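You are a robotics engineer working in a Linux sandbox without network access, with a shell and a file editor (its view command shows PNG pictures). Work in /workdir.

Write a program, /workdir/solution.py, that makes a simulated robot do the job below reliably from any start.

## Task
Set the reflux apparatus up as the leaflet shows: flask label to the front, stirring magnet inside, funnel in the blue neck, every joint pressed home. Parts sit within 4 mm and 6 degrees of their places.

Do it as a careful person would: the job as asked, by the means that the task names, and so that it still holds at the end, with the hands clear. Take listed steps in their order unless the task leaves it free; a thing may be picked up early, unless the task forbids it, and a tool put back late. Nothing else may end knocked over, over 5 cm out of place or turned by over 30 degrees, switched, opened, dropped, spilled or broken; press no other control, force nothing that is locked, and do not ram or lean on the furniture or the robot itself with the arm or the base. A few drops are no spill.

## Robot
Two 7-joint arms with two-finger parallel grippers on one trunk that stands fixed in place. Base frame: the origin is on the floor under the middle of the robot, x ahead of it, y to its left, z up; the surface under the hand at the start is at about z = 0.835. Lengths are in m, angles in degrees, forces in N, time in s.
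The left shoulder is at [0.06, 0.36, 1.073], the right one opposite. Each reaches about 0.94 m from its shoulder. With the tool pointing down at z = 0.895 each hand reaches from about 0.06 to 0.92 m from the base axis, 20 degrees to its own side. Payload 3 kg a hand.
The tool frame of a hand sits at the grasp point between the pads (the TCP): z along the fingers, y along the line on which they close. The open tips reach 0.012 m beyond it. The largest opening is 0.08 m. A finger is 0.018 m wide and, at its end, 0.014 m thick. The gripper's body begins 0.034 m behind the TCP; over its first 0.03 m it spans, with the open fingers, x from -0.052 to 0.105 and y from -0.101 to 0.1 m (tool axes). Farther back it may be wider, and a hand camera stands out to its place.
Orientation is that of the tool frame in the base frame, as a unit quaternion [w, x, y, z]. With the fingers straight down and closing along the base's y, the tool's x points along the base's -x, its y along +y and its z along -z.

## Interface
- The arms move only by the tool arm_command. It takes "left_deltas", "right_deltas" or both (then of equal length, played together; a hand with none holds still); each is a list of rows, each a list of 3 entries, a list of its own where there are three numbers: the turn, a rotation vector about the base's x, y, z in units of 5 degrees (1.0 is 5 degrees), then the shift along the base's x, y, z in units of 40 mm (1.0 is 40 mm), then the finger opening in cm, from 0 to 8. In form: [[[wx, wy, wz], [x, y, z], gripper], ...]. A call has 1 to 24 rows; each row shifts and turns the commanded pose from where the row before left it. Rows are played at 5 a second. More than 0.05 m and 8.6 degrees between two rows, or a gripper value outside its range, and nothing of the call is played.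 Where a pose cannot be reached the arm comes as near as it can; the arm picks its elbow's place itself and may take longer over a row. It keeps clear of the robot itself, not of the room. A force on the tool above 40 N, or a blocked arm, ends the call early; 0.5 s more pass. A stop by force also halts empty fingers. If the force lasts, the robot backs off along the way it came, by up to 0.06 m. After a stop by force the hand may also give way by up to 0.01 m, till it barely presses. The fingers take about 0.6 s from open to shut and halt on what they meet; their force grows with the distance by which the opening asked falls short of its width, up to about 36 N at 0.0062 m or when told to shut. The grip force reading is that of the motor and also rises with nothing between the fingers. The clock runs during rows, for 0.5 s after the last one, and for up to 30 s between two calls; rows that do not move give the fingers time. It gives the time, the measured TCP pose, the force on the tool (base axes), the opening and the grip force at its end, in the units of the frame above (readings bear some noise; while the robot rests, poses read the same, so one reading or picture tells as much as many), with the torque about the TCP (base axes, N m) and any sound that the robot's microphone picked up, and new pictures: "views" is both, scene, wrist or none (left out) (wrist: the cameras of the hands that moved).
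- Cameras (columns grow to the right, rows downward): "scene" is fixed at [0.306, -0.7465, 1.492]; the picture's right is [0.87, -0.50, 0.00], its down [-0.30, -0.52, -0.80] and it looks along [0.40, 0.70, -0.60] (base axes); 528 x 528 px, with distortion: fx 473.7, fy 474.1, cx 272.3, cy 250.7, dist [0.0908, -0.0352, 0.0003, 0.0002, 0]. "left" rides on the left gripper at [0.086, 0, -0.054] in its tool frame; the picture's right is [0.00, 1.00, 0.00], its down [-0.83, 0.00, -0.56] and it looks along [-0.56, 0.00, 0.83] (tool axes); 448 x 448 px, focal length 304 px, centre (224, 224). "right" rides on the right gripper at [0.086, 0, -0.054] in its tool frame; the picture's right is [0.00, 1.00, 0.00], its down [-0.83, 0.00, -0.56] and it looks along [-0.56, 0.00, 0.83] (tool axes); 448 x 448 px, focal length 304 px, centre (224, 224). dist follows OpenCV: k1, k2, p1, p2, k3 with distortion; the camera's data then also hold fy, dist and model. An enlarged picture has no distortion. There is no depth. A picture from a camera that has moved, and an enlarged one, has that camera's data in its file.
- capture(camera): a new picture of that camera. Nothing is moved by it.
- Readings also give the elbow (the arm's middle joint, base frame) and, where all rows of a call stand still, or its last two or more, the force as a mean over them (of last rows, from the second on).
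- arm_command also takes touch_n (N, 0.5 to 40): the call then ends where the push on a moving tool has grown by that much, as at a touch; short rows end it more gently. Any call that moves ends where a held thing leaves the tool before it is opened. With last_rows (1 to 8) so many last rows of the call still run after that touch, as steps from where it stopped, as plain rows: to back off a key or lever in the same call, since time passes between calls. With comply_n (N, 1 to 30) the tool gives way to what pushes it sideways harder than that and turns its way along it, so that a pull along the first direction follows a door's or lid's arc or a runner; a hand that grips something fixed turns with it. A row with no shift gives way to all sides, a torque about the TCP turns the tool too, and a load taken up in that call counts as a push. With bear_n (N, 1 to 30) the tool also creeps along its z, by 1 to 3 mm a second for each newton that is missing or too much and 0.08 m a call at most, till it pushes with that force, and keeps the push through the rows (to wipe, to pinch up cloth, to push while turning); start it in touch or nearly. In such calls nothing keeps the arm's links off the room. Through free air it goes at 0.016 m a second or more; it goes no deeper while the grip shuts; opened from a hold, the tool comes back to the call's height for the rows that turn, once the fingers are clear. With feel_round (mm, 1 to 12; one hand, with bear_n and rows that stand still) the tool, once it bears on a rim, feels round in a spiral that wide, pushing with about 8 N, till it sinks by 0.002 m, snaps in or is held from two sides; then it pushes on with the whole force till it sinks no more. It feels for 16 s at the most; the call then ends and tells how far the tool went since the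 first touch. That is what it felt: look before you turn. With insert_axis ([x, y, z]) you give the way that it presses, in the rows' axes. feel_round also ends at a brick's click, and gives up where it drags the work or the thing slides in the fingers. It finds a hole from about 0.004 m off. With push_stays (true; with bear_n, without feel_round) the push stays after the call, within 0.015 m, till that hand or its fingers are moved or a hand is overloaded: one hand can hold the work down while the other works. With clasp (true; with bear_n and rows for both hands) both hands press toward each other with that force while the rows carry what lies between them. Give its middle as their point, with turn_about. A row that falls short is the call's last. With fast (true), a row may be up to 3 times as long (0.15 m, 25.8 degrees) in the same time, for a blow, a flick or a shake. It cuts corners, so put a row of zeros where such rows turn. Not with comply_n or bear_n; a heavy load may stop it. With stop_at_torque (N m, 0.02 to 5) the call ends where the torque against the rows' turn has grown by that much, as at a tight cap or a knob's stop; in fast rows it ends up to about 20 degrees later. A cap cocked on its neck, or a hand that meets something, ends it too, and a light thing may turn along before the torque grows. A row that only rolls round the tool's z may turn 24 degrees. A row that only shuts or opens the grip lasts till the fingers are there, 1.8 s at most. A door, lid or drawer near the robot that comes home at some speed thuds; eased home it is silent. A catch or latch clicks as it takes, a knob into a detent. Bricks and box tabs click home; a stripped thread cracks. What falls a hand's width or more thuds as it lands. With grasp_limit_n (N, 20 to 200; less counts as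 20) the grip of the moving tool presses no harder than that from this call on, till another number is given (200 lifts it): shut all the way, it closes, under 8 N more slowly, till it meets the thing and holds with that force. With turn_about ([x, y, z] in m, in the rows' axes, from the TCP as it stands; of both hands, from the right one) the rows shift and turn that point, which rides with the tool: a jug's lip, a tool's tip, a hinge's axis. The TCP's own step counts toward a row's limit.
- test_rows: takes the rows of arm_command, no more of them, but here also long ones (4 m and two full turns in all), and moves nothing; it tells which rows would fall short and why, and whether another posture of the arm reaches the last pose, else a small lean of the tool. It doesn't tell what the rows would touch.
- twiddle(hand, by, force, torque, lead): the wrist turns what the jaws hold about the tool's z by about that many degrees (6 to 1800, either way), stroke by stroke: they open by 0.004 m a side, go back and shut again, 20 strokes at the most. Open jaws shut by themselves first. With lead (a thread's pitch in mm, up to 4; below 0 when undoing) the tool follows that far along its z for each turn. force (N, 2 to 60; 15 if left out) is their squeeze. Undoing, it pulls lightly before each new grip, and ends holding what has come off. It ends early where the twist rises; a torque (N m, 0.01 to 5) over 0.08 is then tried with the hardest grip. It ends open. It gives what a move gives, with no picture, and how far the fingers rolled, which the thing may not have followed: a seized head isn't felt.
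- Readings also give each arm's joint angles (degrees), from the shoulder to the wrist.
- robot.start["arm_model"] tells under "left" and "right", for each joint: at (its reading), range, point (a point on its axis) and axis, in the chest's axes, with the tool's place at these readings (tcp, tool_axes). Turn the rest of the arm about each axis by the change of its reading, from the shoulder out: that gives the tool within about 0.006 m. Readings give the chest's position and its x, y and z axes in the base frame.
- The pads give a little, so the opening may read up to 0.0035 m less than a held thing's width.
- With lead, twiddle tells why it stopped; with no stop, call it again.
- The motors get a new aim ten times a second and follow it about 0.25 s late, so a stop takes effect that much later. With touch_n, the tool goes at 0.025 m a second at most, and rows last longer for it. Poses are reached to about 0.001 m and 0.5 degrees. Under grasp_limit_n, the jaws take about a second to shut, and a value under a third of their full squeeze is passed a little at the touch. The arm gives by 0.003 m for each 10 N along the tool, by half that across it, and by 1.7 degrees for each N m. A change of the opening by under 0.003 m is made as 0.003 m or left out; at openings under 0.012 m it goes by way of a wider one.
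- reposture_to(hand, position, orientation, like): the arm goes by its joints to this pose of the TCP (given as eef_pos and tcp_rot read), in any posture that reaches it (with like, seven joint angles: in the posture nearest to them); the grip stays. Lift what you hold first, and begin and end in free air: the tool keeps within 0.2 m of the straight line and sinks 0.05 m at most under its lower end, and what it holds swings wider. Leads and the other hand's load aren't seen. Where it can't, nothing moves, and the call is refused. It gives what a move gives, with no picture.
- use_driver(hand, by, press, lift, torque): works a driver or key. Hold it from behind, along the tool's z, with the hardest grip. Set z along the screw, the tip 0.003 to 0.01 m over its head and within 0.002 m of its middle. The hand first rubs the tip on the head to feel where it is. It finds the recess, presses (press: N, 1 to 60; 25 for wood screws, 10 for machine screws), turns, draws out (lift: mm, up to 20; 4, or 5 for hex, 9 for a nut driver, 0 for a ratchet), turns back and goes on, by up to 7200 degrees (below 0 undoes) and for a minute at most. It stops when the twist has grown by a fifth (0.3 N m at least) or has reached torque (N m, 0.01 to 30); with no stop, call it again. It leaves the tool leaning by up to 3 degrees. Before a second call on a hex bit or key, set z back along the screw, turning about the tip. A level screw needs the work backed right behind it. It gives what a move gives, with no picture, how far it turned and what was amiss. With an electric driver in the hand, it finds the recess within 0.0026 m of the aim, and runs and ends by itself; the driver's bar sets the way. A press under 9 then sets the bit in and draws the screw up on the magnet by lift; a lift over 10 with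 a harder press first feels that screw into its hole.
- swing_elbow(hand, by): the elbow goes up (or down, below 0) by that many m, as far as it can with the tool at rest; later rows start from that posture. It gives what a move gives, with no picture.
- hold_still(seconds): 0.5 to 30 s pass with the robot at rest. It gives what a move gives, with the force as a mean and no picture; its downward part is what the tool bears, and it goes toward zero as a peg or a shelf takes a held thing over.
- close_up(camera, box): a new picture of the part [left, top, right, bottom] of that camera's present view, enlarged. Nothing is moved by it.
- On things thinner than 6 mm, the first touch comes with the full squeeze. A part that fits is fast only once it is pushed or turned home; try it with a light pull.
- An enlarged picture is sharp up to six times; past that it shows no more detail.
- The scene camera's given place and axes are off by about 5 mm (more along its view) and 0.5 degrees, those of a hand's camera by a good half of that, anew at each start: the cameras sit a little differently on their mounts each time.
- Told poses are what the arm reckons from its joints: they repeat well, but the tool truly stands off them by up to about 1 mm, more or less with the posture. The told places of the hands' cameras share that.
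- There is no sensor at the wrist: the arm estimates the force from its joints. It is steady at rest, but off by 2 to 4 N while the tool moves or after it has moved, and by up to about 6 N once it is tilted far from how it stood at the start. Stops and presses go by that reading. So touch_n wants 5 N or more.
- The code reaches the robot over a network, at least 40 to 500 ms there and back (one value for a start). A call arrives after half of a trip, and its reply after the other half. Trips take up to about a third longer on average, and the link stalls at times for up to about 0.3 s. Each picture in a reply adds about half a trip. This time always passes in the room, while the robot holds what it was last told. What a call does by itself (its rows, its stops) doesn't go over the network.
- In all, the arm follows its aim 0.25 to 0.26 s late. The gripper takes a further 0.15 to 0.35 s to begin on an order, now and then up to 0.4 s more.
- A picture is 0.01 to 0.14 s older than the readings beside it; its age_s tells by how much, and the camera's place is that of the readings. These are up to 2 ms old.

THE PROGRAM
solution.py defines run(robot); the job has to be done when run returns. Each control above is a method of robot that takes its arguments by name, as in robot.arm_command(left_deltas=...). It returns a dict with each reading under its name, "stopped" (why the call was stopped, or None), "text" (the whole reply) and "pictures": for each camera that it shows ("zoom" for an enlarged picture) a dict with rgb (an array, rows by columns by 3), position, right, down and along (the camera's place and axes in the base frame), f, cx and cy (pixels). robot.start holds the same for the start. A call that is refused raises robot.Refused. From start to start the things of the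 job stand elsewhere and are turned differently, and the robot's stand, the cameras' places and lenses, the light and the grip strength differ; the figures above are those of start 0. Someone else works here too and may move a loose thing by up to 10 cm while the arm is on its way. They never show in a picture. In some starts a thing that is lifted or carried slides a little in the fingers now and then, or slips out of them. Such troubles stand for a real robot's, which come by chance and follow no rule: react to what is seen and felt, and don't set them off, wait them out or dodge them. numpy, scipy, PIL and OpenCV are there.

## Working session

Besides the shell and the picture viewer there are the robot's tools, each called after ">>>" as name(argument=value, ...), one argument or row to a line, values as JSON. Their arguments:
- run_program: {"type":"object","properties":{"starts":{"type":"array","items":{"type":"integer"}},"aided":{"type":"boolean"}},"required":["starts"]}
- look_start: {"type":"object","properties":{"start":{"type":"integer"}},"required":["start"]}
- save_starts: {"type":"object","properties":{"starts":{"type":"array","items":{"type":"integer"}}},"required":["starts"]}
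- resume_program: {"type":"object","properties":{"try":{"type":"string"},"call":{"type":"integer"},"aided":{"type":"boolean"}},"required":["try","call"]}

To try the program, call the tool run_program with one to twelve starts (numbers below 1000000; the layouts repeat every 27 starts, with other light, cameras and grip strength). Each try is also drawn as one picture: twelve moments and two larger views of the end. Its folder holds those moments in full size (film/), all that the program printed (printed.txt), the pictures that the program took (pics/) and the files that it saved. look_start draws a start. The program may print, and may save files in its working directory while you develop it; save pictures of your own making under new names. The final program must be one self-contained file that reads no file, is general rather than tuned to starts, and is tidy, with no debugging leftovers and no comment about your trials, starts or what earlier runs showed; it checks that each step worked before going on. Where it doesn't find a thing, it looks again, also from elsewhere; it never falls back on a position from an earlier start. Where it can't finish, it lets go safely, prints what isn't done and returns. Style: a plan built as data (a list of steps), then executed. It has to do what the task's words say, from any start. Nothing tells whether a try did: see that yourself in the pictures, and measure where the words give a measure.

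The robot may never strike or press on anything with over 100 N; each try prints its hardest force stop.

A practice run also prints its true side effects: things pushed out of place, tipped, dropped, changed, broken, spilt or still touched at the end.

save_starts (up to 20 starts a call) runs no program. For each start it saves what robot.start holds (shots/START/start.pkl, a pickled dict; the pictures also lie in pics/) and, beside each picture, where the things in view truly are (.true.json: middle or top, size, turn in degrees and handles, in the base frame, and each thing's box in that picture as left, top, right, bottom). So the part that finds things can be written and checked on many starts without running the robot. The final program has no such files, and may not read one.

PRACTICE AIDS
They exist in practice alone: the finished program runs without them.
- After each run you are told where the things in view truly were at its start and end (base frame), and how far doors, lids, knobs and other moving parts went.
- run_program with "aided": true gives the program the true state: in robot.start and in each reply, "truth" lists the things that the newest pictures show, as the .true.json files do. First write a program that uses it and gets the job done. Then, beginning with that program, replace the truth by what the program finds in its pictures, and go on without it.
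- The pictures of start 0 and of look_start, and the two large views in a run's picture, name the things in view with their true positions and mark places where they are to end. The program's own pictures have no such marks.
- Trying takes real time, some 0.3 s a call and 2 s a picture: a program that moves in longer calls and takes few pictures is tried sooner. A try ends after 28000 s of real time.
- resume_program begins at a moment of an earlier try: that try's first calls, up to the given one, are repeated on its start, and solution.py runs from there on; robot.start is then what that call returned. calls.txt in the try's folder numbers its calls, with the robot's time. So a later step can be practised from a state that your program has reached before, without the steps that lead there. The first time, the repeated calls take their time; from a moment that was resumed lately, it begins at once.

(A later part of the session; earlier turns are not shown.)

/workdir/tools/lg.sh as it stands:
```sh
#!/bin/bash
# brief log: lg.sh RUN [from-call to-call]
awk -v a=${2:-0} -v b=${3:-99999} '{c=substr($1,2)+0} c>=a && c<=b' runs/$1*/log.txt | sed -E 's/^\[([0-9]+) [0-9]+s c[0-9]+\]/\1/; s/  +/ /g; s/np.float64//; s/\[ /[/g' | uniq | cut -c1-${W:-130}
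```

```bash
cd /workdir && for s in 0 2 9 11; do echo == $s; grep -iE 'trouble|snap|pop|STOP|thud' runs/027_start$s/log.txt | cut -c1-170 | head -70; done
```

```text
== 0
[39 48s c37]   search stopper 14 q0.83 m0.73 [ 684.7 -137.3  846.3] [ 0.76 -0.59  0.29] -179 err[0 0 1]
[227 339s c114]   HEARD snap
[228 340s c114]   pressed snaps 1 pops 0 tip-seat [0.3 0.7 0.1] 0.2d
[343 487s c121]   HEARD thud
[417 574s c128]   HEARD snap
[418 575s c128]   pressed snaps 2 pops 0 tip-seat [ 0.4  0.1 -0.6] 0.4d
[479 656s c133]   HEARD snap
[480 657s c133]   pressed snaps 3 pops 0 tip-seat [ 0.4 -0.1 -0.5] 0.6d
[535 726s c137]   STOP arm_command stopped in row 5 (leon the tool changed by as much as was asked (hand on th {'left': [2.1, 2.9, 2.1]}
[536 727s c137]   STOP arm_command stopped in row 3 (leon the tool changed by as much as was asked (hand on th {'left': [2.6, 1.5, 1.1]}
[537 728s c137]   STOP arm_command stopped in row 3 (leon the tool changed by as much as was asked (hand on th {'left': [1.5, 1.4, 1.8]}
[538 731s c137] !! Trouble the thermometer does not go into the sleeve
[570 765s c139]   STOP arm_command stopped in row 4 (leon the tool changed by as much as was asked (hand on th {'left': [0.5, 0.9, 1.6]}
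[571 766s c139]   STOP arm_command stopped in row 3 (leon the tool changed by as much as was asked (hand on th {'left': [0.9, 3.0, 0.0]}
[572 768s c139]   STOP arm_command stopped in row 3 (leon the tool changed by as much as was asked (hand on th {'left': [1.0, 2.3, 2.4]}
[573 770s c139] !! Trouble the thermometer does not go into the sleeve
[606 808s c141]   STOP arm_command stopped in row 5 (leon the tool changed by as much as was asked (hand on th {'left': [1.5, 2.7, 1.0]}
[607 809s c141]   STOP arm_command stopped in row 3 (leon the tool changed by as much as was asked; the comman {'left': [2.2, 1.1, 0.2]}
[608 810s c141]   STOP arm_command stopped in row 2 (leon the tool changed by as much as was asked (hand on th {'left': [3.1, 2.5, 1.0]}
[609 812s c141] !! Trouble the thermometer does not go into the sleeve
[649 858s c143]   STOP arm_command stopped in row 5 (leon the tool changed by as much as was asked; the comman {'left': [2.4, 0.9, 0.1]}
[650 859s c143]   STOP arm_command stopped in row 3 (leon the tool changed by as much as was asked (hand on th {'left': [2.0, 2.6, -0.5]}
[651 860s c143]   STOP arm_command stopped in row 2 (leon the tool changed by as much as was asked (hand on th {'left': [1.7, 1.6, -1.6]}
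[652 863s c143] !! Trouble the thermometer does not go into the sleeve
[690 908s c145]   STOP arm_command stopped in row 4 (leon the tool changed by as much as was asked (hand on th {'left': [4.1, 2.7, -0.3]}
[691 909s c145]   STOP arm_command stopped in row 3 (leon the tool changed by as much as was asked (hand on th {'left': [4.2, 2.2, 0.9]}
[692 910s c145]   STOP arm_command stopped in row 4 (leon the tool changed by as much as was asked (hand on th {'left': [5.3, 4.1, 0.9]}
[693 913s c145] !! Trouble the thermometer does not go into the sleeve
[730 954s c147]   STOP arm_command stopped in row 3 (leon the tool changed by as much as was asked (hand on th {'left': [1.9, 3.1, -0.6]}
[731 955s c147]   STOP arm_command stopped in row 3 (leon the tool changed by as much as was asked; the comman {'left': [2.4, 1.7, 0.7]}
[732 956s c147]   STOP arm_command stopped in row 3 (leon the tool changed by as much as was asked (hand on th {'left': [0.5, 2.4, 1.3]}
[733 958s c147] !! Trouble the thermometer does not go into the sleeve
[773 1004s c149]   STOP arm_command stopped in row 3 (leon the tool changed by as much as was asked (hand on th {'left': [3.9, 2.0, -0.4]}
[774 1005s c149]   STOP arm_command stopped in row 3 (leon the tool changed by as much as was asked (hand on th {'left': [4.6, 3.2, 0.2]}
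[775 1006s c149]   STOP arm_command stopped in row 3 (leon the tool changed by as much as was asked (hand on th {'left': [4.3, 3.1, -0.5]}
[776 1009s c149] !! Trouble the thermometer does not go into the sleeve
[816 1055s c151]   STOP arm_command stopped in row 7 (leon the tool changed by as much as was asked (hand on th {'left': [0.2, 3.0, -1.7]}
[820 1062s c151]   HEARD pop
[821 1062s c151]   pressed snaps 3 pops 1 tip-seat [1.7 1.1 1. ] 0.4d
[822 1066s c151]   HEARD snap
[822 1066s c151] !! Trouble the thermometer does not snap home
[822 1066s c151] !! Not done, because the thermometer does not snap home: stem thermometer through the sleeve; funnel into the blue neck; stopper into the funnel; condens
[829 1075s c151] !! Trouble there is no room to put the thermometer down
[830 1082s c151]   STOP arm_command stopped in row 16 (l on the tool changed by as much as was asked; the comma {'left': [-0.6, 0.2, 2.6]}
[830 1082s c151]   HEARD pop
== 2
[39 50s c38]   search stopper 14 q0.51 m0.47 [ 595.3 -252.3  857.8] [ 0.04 -0.47 -0.88] -15 err[-7 13 13]
[74 126s c89]   search stopper 3 q0.50 m0.47 [ 600.8 -259.6  855.5] [-0.68  0.06 -0.73] -30 err[-1  5 10]
[93 159s c99] !! Trouble the block is not where it was
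[204 342s c122]   HEARD snap
[205 343s c122]   pressed snaps 1 pops 0 tip-seat [0.4 0.  0.3] 0.5d
[228 379s c128] !! Trouble the fingers missed the thermometer
[381 603s c157]   STOP arm_command stopped in row 2 (ri on the tool changed by as much as was asked; the comma {'right': [1.8, -0.8, -0.8]}
[382 604s c157] !! Trouble something is in the way at the sleeve
[493 786s c196] !! Trouble there is no room to put the condenser down
[493 786s c197] !! Trouble there is no room to put the condenser down
[493 786s c197] !! Trouble there is no room to put the condenser down
[493 786s c198] !! Trouble there is no room to put the condenser down
[493 786s c198] !! Trouble there is no room to put the condenser down
[493 786s c199] !! Trouble there is no room to put the condenser down
[493 786s c200] !! Trouble there is no room to put the condenser down
[493 786s c200] !! Not done, because there is no room to put the condenser down: stirring magnet into the flask; adaptor into the red neck; sleeve onto the adaptor; stem 
[493 786s c200] !! Trouble there is no room to put the condenser down
[494 797s c200]   STOP arm_command stopped in row 10 (re on the tool changed by as much as was asked; the comm {'right': [1.4, 1.6, -2.4]}
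== 9
[39 50s c33]   search stopper 14 q0.58 m0.45 [ 658.3 -392.5  852.9] [ 0.51 -0.77 -0.37] 35 err[-2  0  7]
[75 123s c68]   search stopper 3 q0.73 m0.61 [ 659.9 -393.2  845.8] [ 0.47 -0.83  0.28] 30 err[0 0 0]
[208 332s c95]   HEARD snap
[209 333s c95]   pressed snaps 1 pops 0 tip-seat [0.7 0.8 0.2] 0.8d
[332 480s c102]   HEARD thud
[382 544s c107]   HEARD snap
[383 545s c107]   pressed snaps 2 pops 0 tip-seat [0.5 0.1 0.1] 0.4d
[429 609s c112]   STOP arm_command stopped in row 4 (ri on the tool changed by as much as was asked; the comma {'right': [0.4, -1.3, 0.0]}
[438 620s c112]   HEARD snap
[439 621s c112]   pressed snaps 3 pops 0 tip-seat [-0.2  0.8  1.1] 0.5d
[501 702s c116]   HEARD snap
[502 703s c116]   HEARD pop
[502 703s c116]   pressed snaps 4 pops 1 tip-seat [ 1.5 -1.1  2.5] 0.9d
[538 754s c117]   pressed snaps 4 pops 1 
[559 786s c118]   HEARD pop
[560 788s c118]   pressed snaps 4 pops 2 
[576 814s c119]   HEARD snap
[585 825s c119]   pressed snaps 5 pops 2 
[609 860s c120]   pressed snaps 5 pops 2 
[611 864s c120] !! Trouble a joint is still open
[691 974s c134]   HEARD snap
[692 976s c134]   pressed snaps 6 pops 2 tip-seat [0.5 0.  0.2] 0.5d
[695 981s c135] !! Trouble a joint is still open
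[695 981s c135] STEP stopper into the funnel
[695 981s c141]  nudge stopper right 2.00 6 20.0mm 45.0d
[707 1004s c141]   refit stopper q0.84 1.3mm 4.3d err[ 1  0 -1]
[711 1010s c141]   STOP arm_command stopped in row 3 (ri on the tool changed by as much as was asked; the comma {'right': [-0.6, -1.5, 0.2]}
[713 1012s c141]   refit stopper q0.12 1.4mm 18.0d err[  6 -16  -1]
[713 1012s c141]   refit stopper q0.51 18.6mm 26.2d err[ 3  2 -6]
[713 1012s c147]  nudge stopper right 2.00 6 10.0mm 60.0d
[717 1021s c147]   refit stopper q0.61 3.7mm 2.9d err[ 3  0 -3]
[726 1039s c147]   refit stopper q0.00 1.5mm 1.2d err[  0 -70  -5]
[726 1039s c147]   refit stopper q0.16 18.7mm 8.4d err[ 19 -73  -2]
[726 1039s c147] !! Trouble the stopper is not where it was
[740 1053s c150]   search stopper 3 q0.78 m0.62 [ 665.1 -341.6  845.7] [0.66 0.69 0.29] -95 err[ 0 -1  0]
[740 1053s c155]  nudge stopper right 2.00 4 10.0mm 30.0d
[746 1068s c155]   refit stopper q0.66 0.5mm 1.5d err[ 0 -1 -1]
[753 1080s c155]   refit stopper q0.37 9.4mm 21.5d err[-2 -4 -2]
[753 1080s c155]   refit stopper q0.37 9.1mm 21.5d err[-2 -4 -2]
[753 1080s c160]  nudge stopper right 2.00 4 10.0mm 30.0d
[760 1096s c161]   refit stopper q0.55 3.1mm 19.3d err[-2 -2  0]
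[760 1096s c164]  take stopper right tilt0 cost0.40 key(False, 72, 0) open43
[765 1106s c164]   refit stopper q0.49 2.8mm 9.0d err[ 0  0 -2]
[765 1106s c164]   refit stopper q0.51 3.0mm 10.3d err[ 0 -1 -3]
[768 1109s c165]   refit stopper q0.55 1.0mm 2.0d err[ 1  0 -2]
[770 1112s c165]   refit stopper q0.72 0.3mm 5.0d err[ 1  0 -2]
[773 1116s c165]   held stopper q0.55 tip [-0.1 -0.4  1.4] 9.5d w22.8 err[ 1  1 -1]
[793 1141s c166]   held stopper q0.70 tip [-3.6 -5.1 -0.4] 14.2d w22.8 err[-1  0  0]
[803 1152s c167]   held stopper q0.67 tip [ 0.   0.2 -0. ] 1.1d w22.8 err[0 0 0]
[815 1167s c167]   HEARD snap
[816 1168s c167]   pressed snaps 7 pops 2 tip-seat [ 0.3 -0.1  0.2] 0.6d
[819 1173s c168] !! Trouble a joint is still open
[907 1297s c186]   HEARD snap
[915 1307s c186]   pressed snaps 8 pops 2 tip-seat [ 1.9  1.2 -0.5] 0.7d
[951 1357s c188]   pressed snaps 8 pops 2 
[971 1388s c189]   pressed snaps 8 pops 2 
[994 1424s c191]   pressed snaps 8 pops 2 
[1012 1456s c193]   HEARD pop
[1013 1457s c193]   pressed snaps 8 pops 3 
[1015 1461s c193]  press_again stopper True
[1037 1495s c195]   HEARD snap
[1044 1503s c195]   pressed snaps 9 pops 3 
[1046 1507s c195] !! Trouble a joint is still open
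[1120 1602s c204]   HEARD snap, pop
[1121 1603s c204]   pressed snaps 10 pops 4 tip-seat [-0.2  0.4  1.1] 0.3d
[1150 1647s c207]   HEARD snap
[1155 1653s c207]   pressed snaps 11 pops 4 
[1176 1687s c208]   pressed snaps 11 pops 4 
[1199 1723s c209]   pressed snaps 11 pops 4 
[1215 1752s c211]   HEARD pop
== 11
[39 63s c38]   search stopper 14 q0.73 m0.70 [ 676.1 -225.6  847.6] [ 0.94  0.34 -0.02] 106 err[-1  0  1]
[203 378s c115]   HEARD snap
[204 379s c115]   pressed snaps 1 pops 0 tip-seat [-0.3  0.5 -0. ] 0.1d
[220 406s c117] !! Trouble the dial is not where it was
[370 616s c130]   HEARD thud
[435 716s c135]   HEARD snap
[436 717s c135]   pressed snaps 2 pops 0 tip-seat [ 0.7 -0.3  0.1] 0.6d
[500 815s c141]   STOP arm_command stopped in row 2 (ri on the tool changed by as much as was asked; the comma {'right': [1.8, -0.9, 0.1]}
[504 821s c141]   STOP arm_command stopped in row 2 (ri on the tool changed by as much as was asked; the comma {'right': [0.6, -0.3, 1.3]}
[510 828s c141]   STOP arm_command stopped in row 2 (ri on the tool changed by as much as was asked; the comma {'right': [1.7, -0.7, 0.5]}
[514 834s c141]   STOP arm_command stopped in row 2 (ri on the tool changed by as much as was asked; the comma {'right': [0.3, -1.7, 0.0]}
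[520 842s c141]   STOP arm_command stopped in row 3 (ri on the tool changed by as much as was asked; the comma {'right': [0.5, -1.0, 1.4]}
[524 847s c141]   STOP arm_command stopped in row 2 (ri on the tool changed by as much as was asked; the comma {'right': [1.5, -0.4, 0.2]}
[528 852s c141]   STOP arm_command stopped in row 3 (ri on the tool changed by as much as was asked; the comma {'right': [0.4, -1.0, 0.1]}
[529 854s c141] !! Trouble the sleeve does not go into the adaptor
[568 911s c143]   HEARD snap
[569 912s c143]   pressed snaps 3 pops 0 tip-seat [-0.1  0.3 -0.1] 0.6d
[633 1014s c148]   HEARD snap, pop
[634 1016s c148]   HEARD pop
[634 1016s c148]   pressed snaps 4 pops 2 tip-seat [ 1.2 -0.2  0.7] 0.7d
[658 1058s c150]   HEARD snap
[667 1072s c150]   pressed snaps 5 pops 2 
[699 1126s c152]   pressed snaps 5 pops 2 
[734 1187s c154]   pressed snaps 5 pops 2 
[757 1226s c155]   pressed snaps 5 pops 2 
[759 1230s c155] !! Trouble a joint is still open
[824 1327s c166]   HEARD snap
[825 1329s c167]   pressed snaps 6 pops 2 tip-seat [ 0.7 -0.7  0.2] 0.4d
[828 1334s c167] !! Trouble a joint is still open
[828 1334s c167] STEP stopper into the funnel
[828 1334s c172]  nudge stopper right 2.00 2 0.0mm 15.0d
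[839 1356s c172]   refit stopper q0.67 1.3mm 4.4d err[ 0 -1  0]
[845 1366s c172]   refit stopper q0.69 2.7mm 14.6d err[ 0 -1  0]
[845 1366s c178]  nudge stopper right 1.91 2 0.0mm 15.0d
[850 1380s c178]   refit stopper q0.63 0.5mm 6.0d err[0 0 0]
[856 1391s c178]   refit stopper q0.64 3.0mm 16.6d err[ 0 -1  0]
[856 1391s c183]  nudge stopper right 1.97 3 10.0mm 15.0d
[861 1404s c183]   refit stopper q0.68 0.3mm 0.9d err[ 0 -1  0]
[868 1416s c183]   refit stopper q0.43 2.8mm 8.4d err[-3 -2  2]
[868 1416s c183]   refit stopper q0.44 2.8mm 9.2d err[-3 -2  2]
[868 1416s c187]  take stopper right tilt15 cost0.42 key(False, 40, 0) open43
[874 1429s c187]   refit stopper q0.39 1.9mm 10.2d err[-1 -1  3]
[874 1429s c187]   refit stopper q0.39 1.9mm 11.3d err[-1 -1  3]
[876 1432s c188]   refit stopper q0.41 0.4mm 2.2d err[-1  0  3]
[876 1432s c188]   refit stopper q0.40 0.5mm 2.2d err[-1  0  3]
[878 1435s c188]   refit stopper q0.31 0.6mm 2.0d err[-1 -1  2]
[878 1435s c188]   refit stopper q0.31 0.6mm 2.0d err[-1 -1  2]
[881 1440s c188]   held stopper q0.48 tip [ 0.3 -0.3 -4.5] 8.6d w22.8 err[-1 -1  0]
[901 1468s c189]   held stopper q0.63 tip [ 0.7 -0.7  1.3] 6.2d w22.8 err[0 0 0]
[910 1479s c190]   held stopper q0.65 tip [-0.1 -0.7 -0.7] 1.9d w22.8 err[ 0 -1  0]
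[922 1498s c190]   HEARD snap
[923 1499s c190]   pressed snaps 7 pops 2 tip-seat [ 0.1 -0.9 -1. ] 0.4d
[926 1505s c191] !! Trouble a joint is still open
[1034 1678s c208]   HEARD snap
[1039 1685s c208]   pressed snaps 8 pops 2 tip-seat [ 0.1  0.  -0.1] 0.5d
[1070 1737s c210]   pressed snaps 8 pops 2 
[1094 1780s c211]   pressed snaps 8 pops 2 
[1123 1833s c213]   pressed snaps 8 pops 2 
[1135 1858s c215]   HEARD pop
[1136 1859s c215]   pressed snaps 8 pops 3 
[1138 1863s c215]  press_again stopper True
[1152 1889s c216]   HEARD snap
[1158 1898s c216]   pressed snaps 9 pops 3 
[1160 1902s c216] !! Trouble a joint is still open
[1213 1988s c222]   HEARD snap, pop
[1214 1990s c222]   pressed snaps 10 pops 4 tip-seat [ 0.6  0.1 -0.6] 0.4d
[1240 2035s c224]   HEARD snap
[1248 2047s c224]   pressed snaps 11 pops 4 
[1276 2095s c226]   HEARD pop
[1277 2096s c226]   pressed snaps 11 pops 5 
```

```bash
cd /workdir && W=170 tools/lg.sh 027_start9 470 612 | grep -vE 'refit|search'
```

```text
485 host sleeve q0.79 [0.8 0.78 0.78 0.78] [0.4 -0.1 0.5] 0.0d
486 held thermometer q0.75 tip [0.7 -0.6 -1.3] 8.5d w5.3 err[0 0 2]
487 lined left tilt17 cost0.00 keyNone open27
490 sunk tip-seat [-0.2 0.1 129.7] 0.2d w5.3
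491 gw 40.0 tip-seat [-0.3 -0.1 90.1] 0.2d dF [0.2 -1.8 -0.4] F [-0.5 -0.3 0.4] w5.3
492 gw 40.0 tip-seat [-0.3 -0.2 50.2] 0.2d dF [1. 0.7 -0.5] F [0.3 2.2 0.3] w5.3
493 gw 40.0 tip-seat [0.3 0.4 10.4] 0.2d dF [1.6 -0.3 0.5] F [0.9 1.2 1.3] w5.3
494 gw 9.4 tip-seat [0.6 -0.1 3.4] 0.2d dF [0.8 1. 3.2] F [0.1 2.5 4. ] w5.3
495 gw 2.4 tip-seat [0.8 -0.1 3.4] 0.3d dF [0.5 1.2 6.8] F [-0.2 2.7 7.6] w5.3
495 inserted tip-seat [0.8 -0.1 3.4] 0.3d
496 gw 2.0 tip-seat [0.9 -0.3 3.3] 0.3d dF [-0.7 0.3 -2.6] F [-1.1 2.1 10.3] w5.3
497 gw 1.3 tip-seat [0.9 -0.2 3.3] 0.3d dF [-0.9 0.7 -2.8] F [-1.3 2.2 11.7] w5.3
498 gw 1.3 tip-seat [1.3 -0.4 3.2] 0.6d dF [1.2 0.7 -2.2] F [0.8 2. 13.1] w5.3
499 gw 1.3 tip-seat [1.2 -0.6 3.2] 0.5d dF [-0.6 0.9 -1.7] F [-1.1 2.1 14.5] w5.3
500 gw 1.3 tip-seat [1.3 -0.6 3.1] 0.5d dF [-1.5 1.4 0.2] F [-2. 2.4 17.2] w5.3
501 HEARD snap
501 gw 1.3 tip-seat [1.6 -1.1 2.4] 0.9d dF [1. 0.3 -0.8] F [0.5 1. 17.8] w5.3
502 HEARD pop
502 pressed snaps 4 pops 1 tip-seat [1.5 -1.1 2.5] 0.9d
522 gw 2.0 [0. 0. 0.] dF [-1. -0.7 3.7] F [0.9 0.1 3.1] w30.0
523 gw 2.0 [0. 0. 0.] dF [-1.5 -1.3 6.8] F [0.4 -0.5 6.2] w30.0
524 gw 2.0 [-0.1 0. 0. ] dF [0.5 0.3 9.5] F [2.4 1.1 8.9] w30.0
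525 gw 1.3 [-0.1 0. 0. ] dF [-0.1 0. 12.8] F [1.8 0.8 12.2] w30.0
526 gw 1.3 [-0.1 0. 0. ] dF [-0.8 -0.4 14.4] F [1.1 0.4 13.8] w30.0
527 gw 1.3 [-0.1 0. 0. ] dF [-1.4 -0.8 16. ] F [0.5 0. 15.4] w30.0
528 gw 1.3 [-0.1 0. -0.1] dF [0.5 1. 16.7] F [2.4 1.8 16.1] w30.0
529 gw 1.3 [-0.1 0. -0.1] dF [-0.6 0.1 20.1] F [1.3 0.9 19.5] w30.0
530 gw 1.3 [-0.1 0. -0.1] dF [1.4 -0.4 21.2] F [3.3 0.4 20.6] w30.0
531 gw 1.3 [-0.1 0. -0.1] dF [-1.7 -0.6 23.2] F [0.2 0.2 22.6] w30.0
532 gw 1.3 [0. 0.3 -1. ] dF [-2.4 -0.9 25.2] F [-0.5 -0.1 24.6] w30.0
533 gw 1.3 [0. 0.3 -1. ] dF [2.7 1.2 25.3] F [4.6 2. 24.7] w30.0
534 gw 1.3 [-0.2 0.3 -2.7] dF [0.1 1.1 25.9] F [2. 1.9 25.3] w30.0
535 gw 1.3 [-0.1 0.2 -3.4] dF [-2.4 -1.5 27.1] F [-0.5 -0.7 26.5] w30.0
536 gw 1.3 [-0.1 0.2 -3.4] dF [1.9 2.1 28.9] F [3.8 2.9 28.3] w30.0
537 gw 1.3 [-0.1 0.2 -3.4] dF [-1.2 -0.5 31.2] F [0.7 0.3 30.6] w30.0
538 pressed snaps 4 pops 1 
540 press_again flask True
547 gw 2.0 [0.1 0.1 -0.1] dF [-0.3 -0.1 1.9] F [0.5 0. 3.4] w5.6
548 gw 2.0 [0.2 0.1 -0.1] dF [-0.8 -0.1 3.2] F [0. -0.4 6.6] w5.6
549 gw 2.0 [-0.3 0.1 -0.2] dF [0.8 0.9 4. ] F [1.6 0.2 9.3] w5.6
550 gw 1.3 [0. 0.2 -0.2] dF [-1.2 0.8 4.3] F [-0.4 -0.2 11.2] w5.6
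551 gw 1.3 [-0.2 0.5 -0.3] dF [-0.9 0.1 6.2] F [-0.1 -1.2 14.2] w5.6
552 gw 1.3 [-0.4 0.4 -0.3] dF [-0. 1. 5.2] F [0.8 -0.6 15. ] w5.6
553 gw 1.3 [0.1 0.5 -0.4] dF [-2. 0.1 6.5] F [-1.2 -1.6 16.8] w5.6
554 gw 1.3 [-0.1 0.5 -0.4] dF [-1. 0.9 6.5] F [-0.2 -1. 17.9] w5.6
555 gw 1.3 [-0.4 0.4 -1.7] dF [-1. -0. 5.8] F [-0.2 -2.1 17.9] w5.6
556 gw 1.3 [-0.4 0.3 -1.7] dF [0.3 1.6 8.5] F [1.1 -0.5 20.6] w5.6
557 gw 1.3 [-0.3 0.4 -1.7] dF [-2.1 0.1 8.8] F [-1.3 -2.3 22.5] w5.6
558 gw 1.3 [-0.4 0.4 -1.7] dF [-0.6 -0.6 9.3] F [0.2 -3.2 24.1] w5.6
559 HEARD pop
559 gw 1.3 [-0.3 0.1 -2.4] dF [-0.4 0. 9.7] F [0.4 -2.8 25.5] w5.6
560 pressed snaps 4 pops 2 
562 press_again thermometer True
569 gw 2.0 [0. 0. 0.] dF [-0.9 -0.5 3.3] F [0.3 -0.6 3.7] w30.0
570 gw 2.0 [0. 0.1 0. ] dF [-1.3 -0.9 6.6] F [-0.1 -1. 7. ] w30.0
571 gw 2.0 [-0.2 0.1 0. ] dF [1.7 0.1 8.8] F [2.9 0. 9.2] w30.0
572 gw 2.0 [0. 0.1 0. ] dF [0.4 0.2 11.9] F [1.6 0.1 12.3] w30.0
573 gw 1.3 [0. 0.1 0. ] dF [-0.7 -0.2 13.8] F [0.5 -0.3 14.2] w30.0
574 gw 1.3 [0. 0.1 0. ] dF [-1.5 -0.8 16.9] F [-0.3 -0.9 17.3] w30.0
575 gw 1.3 [0. 0.1 -0.1] dF [0.4 0.9 17.9] F [1.6 0.8 18.3] w30.0
576 HEARD snap
576 gw 1.3 [0. 0.1 -0.1] dF [-3. -1.6 20.1] F [-1.8 -1.7 20.5] w30.0
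577 gw 1.3 [-0.3 0. -0.1] dF [3.7 1.7 21.9] F [4.9 1.6 22.3] w30.0
578 gw 1.3 [-0.2 0. -0.1] dF [-4.3 -2.7 24.7] F [-3.1 -2.8 25.1] w30.0
579 gw 1.3 [-0.3 0. -0.4] dF [3.4 1.6 24.4] F [4.6 1.5 24.8] w30.0
580 gw 1.3 [-0.4 -0.3 -2. ] dF [-1. -0.9 24.6] F [0.2 -1. 25. ] w30.0
581 gw 1.3 [-0.2 -0.2 -3. ] dF [-3.8 -3.8 25.6] F [-2.6 -3.9 26. ] w30.0
582 gw 1.3 [-0.2 -0.2 -3.1] dF [4. 2.6 25.3] F [5.2 2.5 25.7] w30.0
583 gw 1.3 [-0.2 -0.2 -3.1] dF [-4.6 -1.9 28.6] F [-3.4 -2. 29. ] w30.0
584 gw 1.3 [-0.2 -0.2 -3.2] dF [-0.7 -0.8 31. ] F [0.5 -0.9 31.4] w30.0
585 pressed snaps 5 pops 2 
587 press_again flask True
593 gw 2.0 [0. 0. 0.] dF [-0.7 -0.6 3.3] F [-0.2 -0.9 2.6] w30.0
594 gw 2.0 [0. 0. 0.] dF [-1.6 -1.1 6.5] F [-1.1 -1.4 5.8] w30.0
595 gw 2.0 [0. 0.1 -0.1] dF [0.1 0.3 8.9] F [0.6 0. 8.2] w30.0
596 gw 2.0 [0. 0.1 -0.1] dF [1.7 -0.5 11.9] F [2.2 -0.8 11.2] w30.0
597 gw 1.3 [0. 0.1 -0.1] dF [-1.4 -0.6 14. ] F [-0.9 -0.9 13.3] w30.0
598 gw 1.3 [0. 0.1 -0.1] dF [1.2 1.4 15. ] F [1.7 1.1 14.3] w30.0
599 gw 1.3 [0. 0.1 -0.1] dF [-2.4 -1.4 18.8] F [-1.9 -1.7 18.1] w30.0
600 gw 1.3 [0. 0.1 -0.1] dF [-0.8 0.3 19.6] F [-0.3 0. 18.9] w30.0
601 gw 1.3 [0. 0.1 -0.2] dF [0.6 -0.6 20.8] F [1.1 -0.9 20.1] w30.0
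602 gw 1.3 [0. 0.1 -0.2] dF [0.2 1.3 22. ] F [0.7 1. 21.3] w30.0
603 gw 1.3 [0.1 0. -0.6] dF [-3.3 -1.5 25.7] F [-2.8 -1.8 25. ] w30.0
604 gw 1.3 [0. -0.1 -1.1] dF [4.1 2.4 25.2] F [4.6 2.1 24.5] w30.0
605 gw 1.3 [0.1 -0.1 -2. ] dF [-1.3 -1.7 26.1] F [-0.8 -2. 25.4] w30.0
606 gw 1.3 [0.2 0.1 -3. ] dF [1.6 -0.2 27.6] F [2.1 -0.5 26.9] w30.0
607 gw 1.3 [0.2 0.1 -3. ] dF [-1.3 -0.2 29.5] F [-0.8 -0.5 28.8] w30.0
608 gw 1.3 [0.2 0.2 -3. ] dF [0.2 -1. 32.6] F [0.7 -1.3 31.9] w30.0
609 pressed snaps 5 pops 2 
611 press_again flask True
611 !! Trouble a joint is still open
611 STEP funnel into the blue neck
611 take funnel right tilt9 cost0.53 key(False, 124, (90.0)) open40
```

```bash
cd /workdir && W=170 tools/lg.sh 027_start11 600 760 | grep -vE 'refit|search'; for s in 9 11; do echo; W=100 tools/lg.sh 027_start$s 1100 9999 | grep -E 'HEARD|press_again|STEP|Trouble' | sed -E 's/HEARD //; s/press_again/pa/; s/!! Trouble a joint is still open/OPEN/' | tr '\n' ';' | cut -c1-2500; done
```

```text
614 host sleeve q0.62 [0.61 0.6 0.64 0.64] [0. 0.3 -0.4] 0.0d
615 held thermometer q0.65 tip [0.6 1.3 -1. ] 11.6d w5.2 err[0 0 1]
616 lined left tilt18 cost0.00 keyNone open27
623 sunk tip-seat [-0.1 0.4 129.6] 0.1d w5.2
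624 gw 40.0 tip-seat [-0. 0.4 89.8] 0.1d dF [2.1 0.2 0.4] F [1.4 1. 0. ] w5.2
625 gw 40.0 tip-seat [0.6 -0. 49.8] 0.2d dF [-1.3 0.1 -0.7] F [-2. 0.9 -1.1] w5.2
626 gw 40.0 tip-seat [-0.1 -0.3 10.3] 0.3d dF [2.9 -1.1 1.6] F [2.2 -0.3 1.2] w5.2
627 gw 9.2 tip-seat [0.6 -0.3 1.8] 0.2d dF [-0.1 -2.1 3.3] F [-0.8 -1.3 2.9] w5.2
627 inserted tip-seat [0.6 -0.3 1.8] 0.2d
628 gw 2.0 tip-seat [0.6 -0.6 1.8] 0.3d dF [0.3 0.4 -1.7] F [-0.4 -1.4 4.4] w5.2
629 gw 2.0 tip-seat [0.9 -0.8 1.7] 0.3d dF [-1.7 2.4 1.4] F [-2.4 0.4 8.4] w5.2
630 gw 2.0 tip-seat [1.1 -1.2 1.6] 0.7d dF [1. 0.9 1.3] F [0.3 -1.5 10.7] w5.2
631 gw 1.3 tip-seat [1.2 -1.3 1.5] 0.7d dF [-1.4 2.4 3.2] F [-2. -0.2 14. ] w5.2
632 gw 1.3 tip-seat [1.1 -1.8 1.3] 0.9d dF [0.3 0. 2.3] F [-0.3 -2.9 15. ] w5.2
633 HEARD snap, pop
633 gw 1.3 tip-seat [0.8 -0.9 0.5] 0.8d dF [-1.5 0.3 1.7] F [-2.1 -2.7 15. ] w5.2
634 HEARD pop
634 pressed snaps 4 pops 2 tip-seat [1.2 -0.2 0.7] 0.7d
651 gw 2.0 [0.3 0.1 -0.2] dF [0.3 0. 3.3] F [2.3 -1.1 4.1] w30.0
652 gw 2.0 [0.5 0.1 -0.3] dF [0.4 0.6 6.2] F [2.4 -0.5 7. ] w30.0
653 gw 2.0 [0.4 0.3 -0.3] dF [1.4 -0.2 9.5] F [3.4 -1.3 10.3] w30.0
654 gw 1.3 [0.8 0.3 -0.5] dF [-0.6 -0.1 10.7] F [1.4 -1.2 11.5] w30.0
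655 gw 1.3 [0.5 0.1 -0.4] dF [1.2 0.7 12.2] F [3.2 -0.4 13. ] w30.0
656 gw 1.3 [0.7 0.3 -0.5] dF [0.8 -1.4 15.3] F [2.8 -2.5 16.1] w30.0
657 gw 1.3 [0.4 0.1 -0.5] dF [1.6 1.6 16.3] F [3.6 0.5 17.1] w30.0
658 HEARD snap
658 gw 1.3 [0.7 -0.5 -0.4] dF [-2. -1.9 19.2] F [0. -3. 20.] w30.0
659 gw 1.3 [0.7 -0.5 -0.4] dF [0.9 -0.7 21.6] F [2.9 -1.8 22.4] w30.0
660 gw 1.3 [0.6 -0.5 -0.5] dF [3.1 -0.8 22.7] F [5.1 -1.9 23.5] w30.0
661 gw 1.3 [0.5 -0.2 -1.9] dF [0.5 -0.9 23.9] F [2.5 -2. 24.7] w30.0
662 gw 1.3 [0.7 -0.1 -2.7] dF [1.2 -0.7 24.6] F [3.2 -1.8 25.4] w30.0
663 gw 1.3 [0.5 -0.2 -3.4] dF [0.6 -1.1 25.7] F [2.6 -2.2 26.5] w30.0
664 gw 1.3 [0.5 -0.2 -3.5] dF [-0.2 -1.8 28.4] F [1.8 -2.9 29.2] w30.0
665 gw 1.3 [0.5 -0.2 -3.5] dF [1. 0.2 29.4] F [3. -0.9 30.2] w30.0
666 gw 1.3 [0.5 -0.2 -3.5] dF [0. -0.7 32.9] F [2. -1.8 33.7] w30.0
667 pressed snaps 5 pops 2 
669 press_again flask True
686 gw 2.0 [0.1 -0.1 -0.1] dF [-0.4 0.4 1.7] F [-0.9 0.3 3.9] w5.6
687 gw 2.0 [-0.2 0.4 -0.1] dF [1.2 -0. 3.3] F [0.7 -0.5 7.2] w5.6
688 gw 2.0 [0.3 0.1 -0.2] dF [-0.4 0.7 4. ] F [-0.9 -0.2 9.9] w5.6
689 gw 2.0 [0.1 0.4 -0.3] dF [0.4 0.4 5.5] F [-0.1 -0.8 13. ] w5.6
690 gw 1.3 [0.6 0.2 -0.3] dF [-0.7 1.4 4.8] F [-1.2 -0.1 14.2] w5.6
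691 gw 1.3 [0.3 0.7 -0.5] dF [0.6 1. 4.4] F [0.1 -0.7 14.5] w5.6
692 gw 1.3 [0.3 0.3 -0.6] dF [0.5 1.7 6.1] F [0. 0. 16.4] w5.6
693 gw 1.3 [0.5 0.2 -1.8] dF [0.5 1.1 7.6] F [0. -0.8 19. ] w5.6
694 gw 1.3 [0.2 0.4 -1.8] dF [1.1 1.3 8. ] F [0.6 -0.9 21. ] w5.6
695 gw 1.3 [0. 0.6 -1.7] dF [1. 0.5 8.1] F [0.5 -2. 22.3] w5.6
696 gw 1.3 [0.4 0.4 -1.8] dF [0.4 0.5 8.9] F [-0.1 -2.1 23.9] w5.6
697 gw 1.3 [0.4 0.4 -1.9] dF [1.4 0.6 10.8] F [0.9 -2.2 26.7] w5.6
698 gw 1.3 [0.6 0.2 -2. ] dF [0.2 1.8 11.1] F [-0.3 -1.4 28.7] w5.6
699 pressed snaps 5 pops 2 
701 press_again thermometer True
718 gw 2.0 [0. 0. 0.] dF [1. -1. 3.3] F [2.9 -1.1 4.1] w30.0
719 gw 2.0 [0.1 0. 0. ] dF [-2.8 -2.1 7.2] F [-0.9 -2.2 8. ] w30.0
720 gw 2.0 [0. -0.1 0. ] dF [2.9 2. 9.4] F [4.8 1.9 10.2] w30.0
721 gw 1.3 [0.1 0. 0. ] dF [-4.1 -3.1 12.5] F [-2.2 -3.2 13.3] w30.0
722 gw 1.3 [0. 0. -0.1] dF [1.3 0.7 14.6] F [3.2 0.6 15.4] w30.0
723 gw 1.3 [0. 0. -0.1] dF [0.8 0.3 16.4] F [2.7 0.2 17.2] w30.0
724 gw 1.3 [0. 0. -0.1] dF [0.3 -0.2 18.3] F [2.2 -0.3 19.1] w30.0
725 gw 1.3 [0. 0. -0.1] dF [-0.4 -0.7 19.9] F [1.5 -0.8 20.7] w30.0
726 gw 1.3 [0. 0. -0.2] dF [-1.7 -1.6 23.5] F [0.2 -1.7 24.3] w30.0
727 gw 1.3 [0. 0. -0.2] dF [-0.6 0.1 24.5] F [1.3 0. 25.3] w30.0
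728 gw 1.3 [-0.2 0. -1.3] dF [-0.6 0. 25.2] F [1.3 -0.1 26. ] w30.0
729 gw 1.3 [0. 0.1 -2.5] dF [1.7 -0.1 25.2] F [3.6 -0.2 26. ] w30.0
730 gw 1.3 [-0.1 -0.1 -3.4] dF [-1.1 -1. 26.8] F [0.8 -1.1 27.6] w30.0
731 gw 1.3 [-0.1 -0.1 -3.5] dF [-1.9 -1.5 28.8] F [0. -1.6 29.6] w30.0
732 gw 1.3 [-0.1 -0.1 -3.5] dF [-0.6 0.5 29.9] F [1.3 0.4 30.7] w30.0
733 gw 1.3 [-0.1 -0.1 -3.5] dF [1.2 -0.3 32.9] F [3.1 -0.4 33.7] w30.0
734 pressed snaps 5 pops 2 
736 press_again flask True
742 gw 2.0 [0. 0. 0.] dF [-1.8 -1.3 3.7] F [0.2 -1.4 3.7] w30.0
743 gw 2.0 [-0.1 -0.1 0. ] dF [2. 0.4 6.6] F [4. 0.3 6.6] w30.0
744 gw 2.0 [0. 0. 0.] dF [-1.6 -0.5 10.3] F [0.4 -0.6 10.3] w30.0
745 gw 1.3 [0. 0. 0.] dF [-2.2 -0.9 12.3] F [-0.2 -1. 12.3] w30.0
746 gw 1.3 [-0.1 0. 0. ] dF [1.9 1.2 13.1] F [3.9 1.1 13.1] w30.0
747 gw 1.3 [-0.1 0. -0.1] dF [-1. -1.9 17.1] F [1. -2. 17.1] w29.6
748 gw 1.3 [-0.1 0. -0.1] dF [0. -0.3 18.4] F [2. -0.4 18.4] w30.0
749 gw 1.3 [-0.1 0. -0.1] dF [-0.5 -0.6 20. ] F [1.5 -0.7 20. ] w30.0
750 gw 1.3 [-0.1 0. -0.1] dF [-3.9 -1.2 22.3] F [-1.9 -1.3 22.3] w30.0
751 gw 1.3 [-0.1 0. -0.2] dF [2. 0.2 24.2] F [4. 0.1 24.2] w30.0
752 gw 1.3 [0. -0.1 -0.9] dF [-0.2 -0.7 25.6] F [1.8 -0.8 25.6] w30.0
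753 gw 1.3 [-0.1 -0.1 -2.3] dF [-0.5 -0.7 26.1] F [1.5 -0.8 26.1] w30.0
754 gw 1.3 [0. 0. -2.6] dF [-0.6 -0.6 27.3] F [1.4 -0.7 27.3] w30.0
755 gw 1.3 [0. 0. -2.6] dF [0.5 1. 29.2] F [2.5 0.9 29.2] w30.0
756 gw 1.3 [0. 0. -2.6] dF [-2. -1.7 31.5] F [0. -1.8 31.5] w30.0
757 pressed snaps 5 pops 2 
759 press_again flask True
759 !! Trouble a joint is still open
759 STEP funnel into the blue neck
759 take funnel right tilt1 cost0.12 key(False, 90, (15.0)) open40

1120 snap, pop;1124 pa flask False;1150 snap;1157 pa condenser True;1178 pa thermometer True;1178 pa flask False;1201 pa condenser True;1215 pop;1218 pa stopper True;1248 pa drying tube True;1248 OPEN;1248 STEP bung into the drying tube;1289 snap;1306 pa flask False;1326 snap;1333 pa condenser True;1354 pa thermometer True;1354 pa flask False;1377 pa condenser True;1392 pop;1395 pa stopper True;1426 pa bung True;1426 OPEN;1426 STEP every joint pressed home;1426 pa flask False;1444 snap;1453 pa condenser True;1471 pop;1474 pa thermometer True;1474 pa flask False;1489 snap;1496 pa condenser True;1519 pop;1522 pa stopper True;1553 pa bung True;1553 OPEN;1553 pa flask False;1571 snap;1580 pa condenser True;1601 pa thermometer True;1601 pa flask False;1624 pa condenser True;1649 pa stopper True;1678 pop;1680 pa bung True;1680 OPEN;1680 pa flask False;1699 snap;1704 pop;1706 pa condenser True;1728 pa thermometer True;1728 pa flask False;1742 snap;1750 pa condenser True;1776 pa stopper True;1791 pop;1794 pa bung True;1794 OPEN;1794 pa flask False;1813 snap;1821 pa condenser True;1842 pa thermometer True;1842 pa flask False;1865 pa condenser True;1884 pop;1887 pa stopper True;1919 pa bung True;1919 OPEN;1919 pa flask False;1938 snap;1947 pa condenser True;1968 pa thermometer True;1968 pa flask False;1991 pa condenser True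;2017 pa stopper True;2044 pop;2047 pa bung True;2047 OPEN;2047 pa flask False;2066 snap;2074 pa condenser True;2096 pa thermometer True;2096 pa flask False;2118 pa condenser True;2137 pop;2140 pa stopper True;2171 pa bung True;2171 OPEN;2171 pa flask False;2190 snap;2198 pa condenser True;2220 pa thermometer True;2220 pa flask False;2242 pa condenser True;2268 pa stopper True;2296 pop;2298 pa bung True;2298 OPEN;2298 pa flask False;2317 snap;2326 pa condenser True;2347 pa thermometer True;2347 pa flask False;2369 pa condenser True;2395 pa stopper True;2424 pop;2427 pa bung True;2427 OPEN;

1125 pa condenser True;1135 pop;1138 pa stopper True;1152 snap;1160 pa condenser True;1160 OPEN;1160 STEP drying tube onto the condenser;1213 snap, pop;1217 pa flask False;1240 snap;1250 pa condenser True;1276 pop;1279 pa thermometer True;1279 pa flask False;1300 snap;1308 pa condenser True;1325 pop;1328 pa stopper True;1361 pa drying tube True;1361 OPEN;1361 STEP bung into the drying tube;1415 snap;1426 pa flask False;1453 snap;1462 pa condenser True;1490 pa thermometer True;1490 pa flask False;1520 pa condenser True;1537 pop;1540 pa stopper True;1571 pa bung True;1571 OPEN;1571 STEP every joint pressed home;1571 pa flask False;1592 snap;1601 pa condenser True;1629 pa thermometer True;1629 pa flask False;1659 pa condenser True;1686 pa stopper True;1702 pop;1705 pa bung True;1705 OPEN;1705 pa flask False;1727 snap;1736 pa condenser True;1764 pa thermometer True;1764 pa flask False;1794 pa condenser True;1811 pop;1814 pa stopper True;1844 pa bung True;1844 OPEN;1844 pa flask False;1867 snap;1875 pa condenser True;1900 pop;1903 pa thermometer True;1903 pa flask False;1924 snap;1933 pa condenser True;1958 pop;1960 pa stopper True;1991 pa bung True;1991 OPEN;1991 pa flask False;2014 snap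;2022 pa condenser True;2051 pa thermometer True;2051 pa flask False;2080 pa condenser True;2107 pa stopper True;2138 pa bung True;2138 OPEN;2138 pa flask False;2169 pa condenser True;2198 pa thermometer True;2198 pa flask False;2228 pa condenser True;2250 pop;2253 pa stopper True;2285 pa bung True;2285 OPEN;2285 pa flask False;2308 snap;2316 pa condenser True;2345 pa thermometer True;2345 pa flask False;2374 pa condenser True;2392 pop;2395 pa stopper True;2426 pa bung True;2426 OPEN;2426 pa flask False;2449 snap;2457 pa condenser True;2486 pa thermometer True;2486 pa flask False;2516 pa condenser True;2542 pa stopper True;2573 pa bung True;2573 OPEN;2573 pa flask False;2604 pa condenser True;2632 pa thermometer True;2632 pa flask False;2662 pa condenser True;2685 pop;2688 pa stopper True;2719 pa bung True;2719 OPEN;
```

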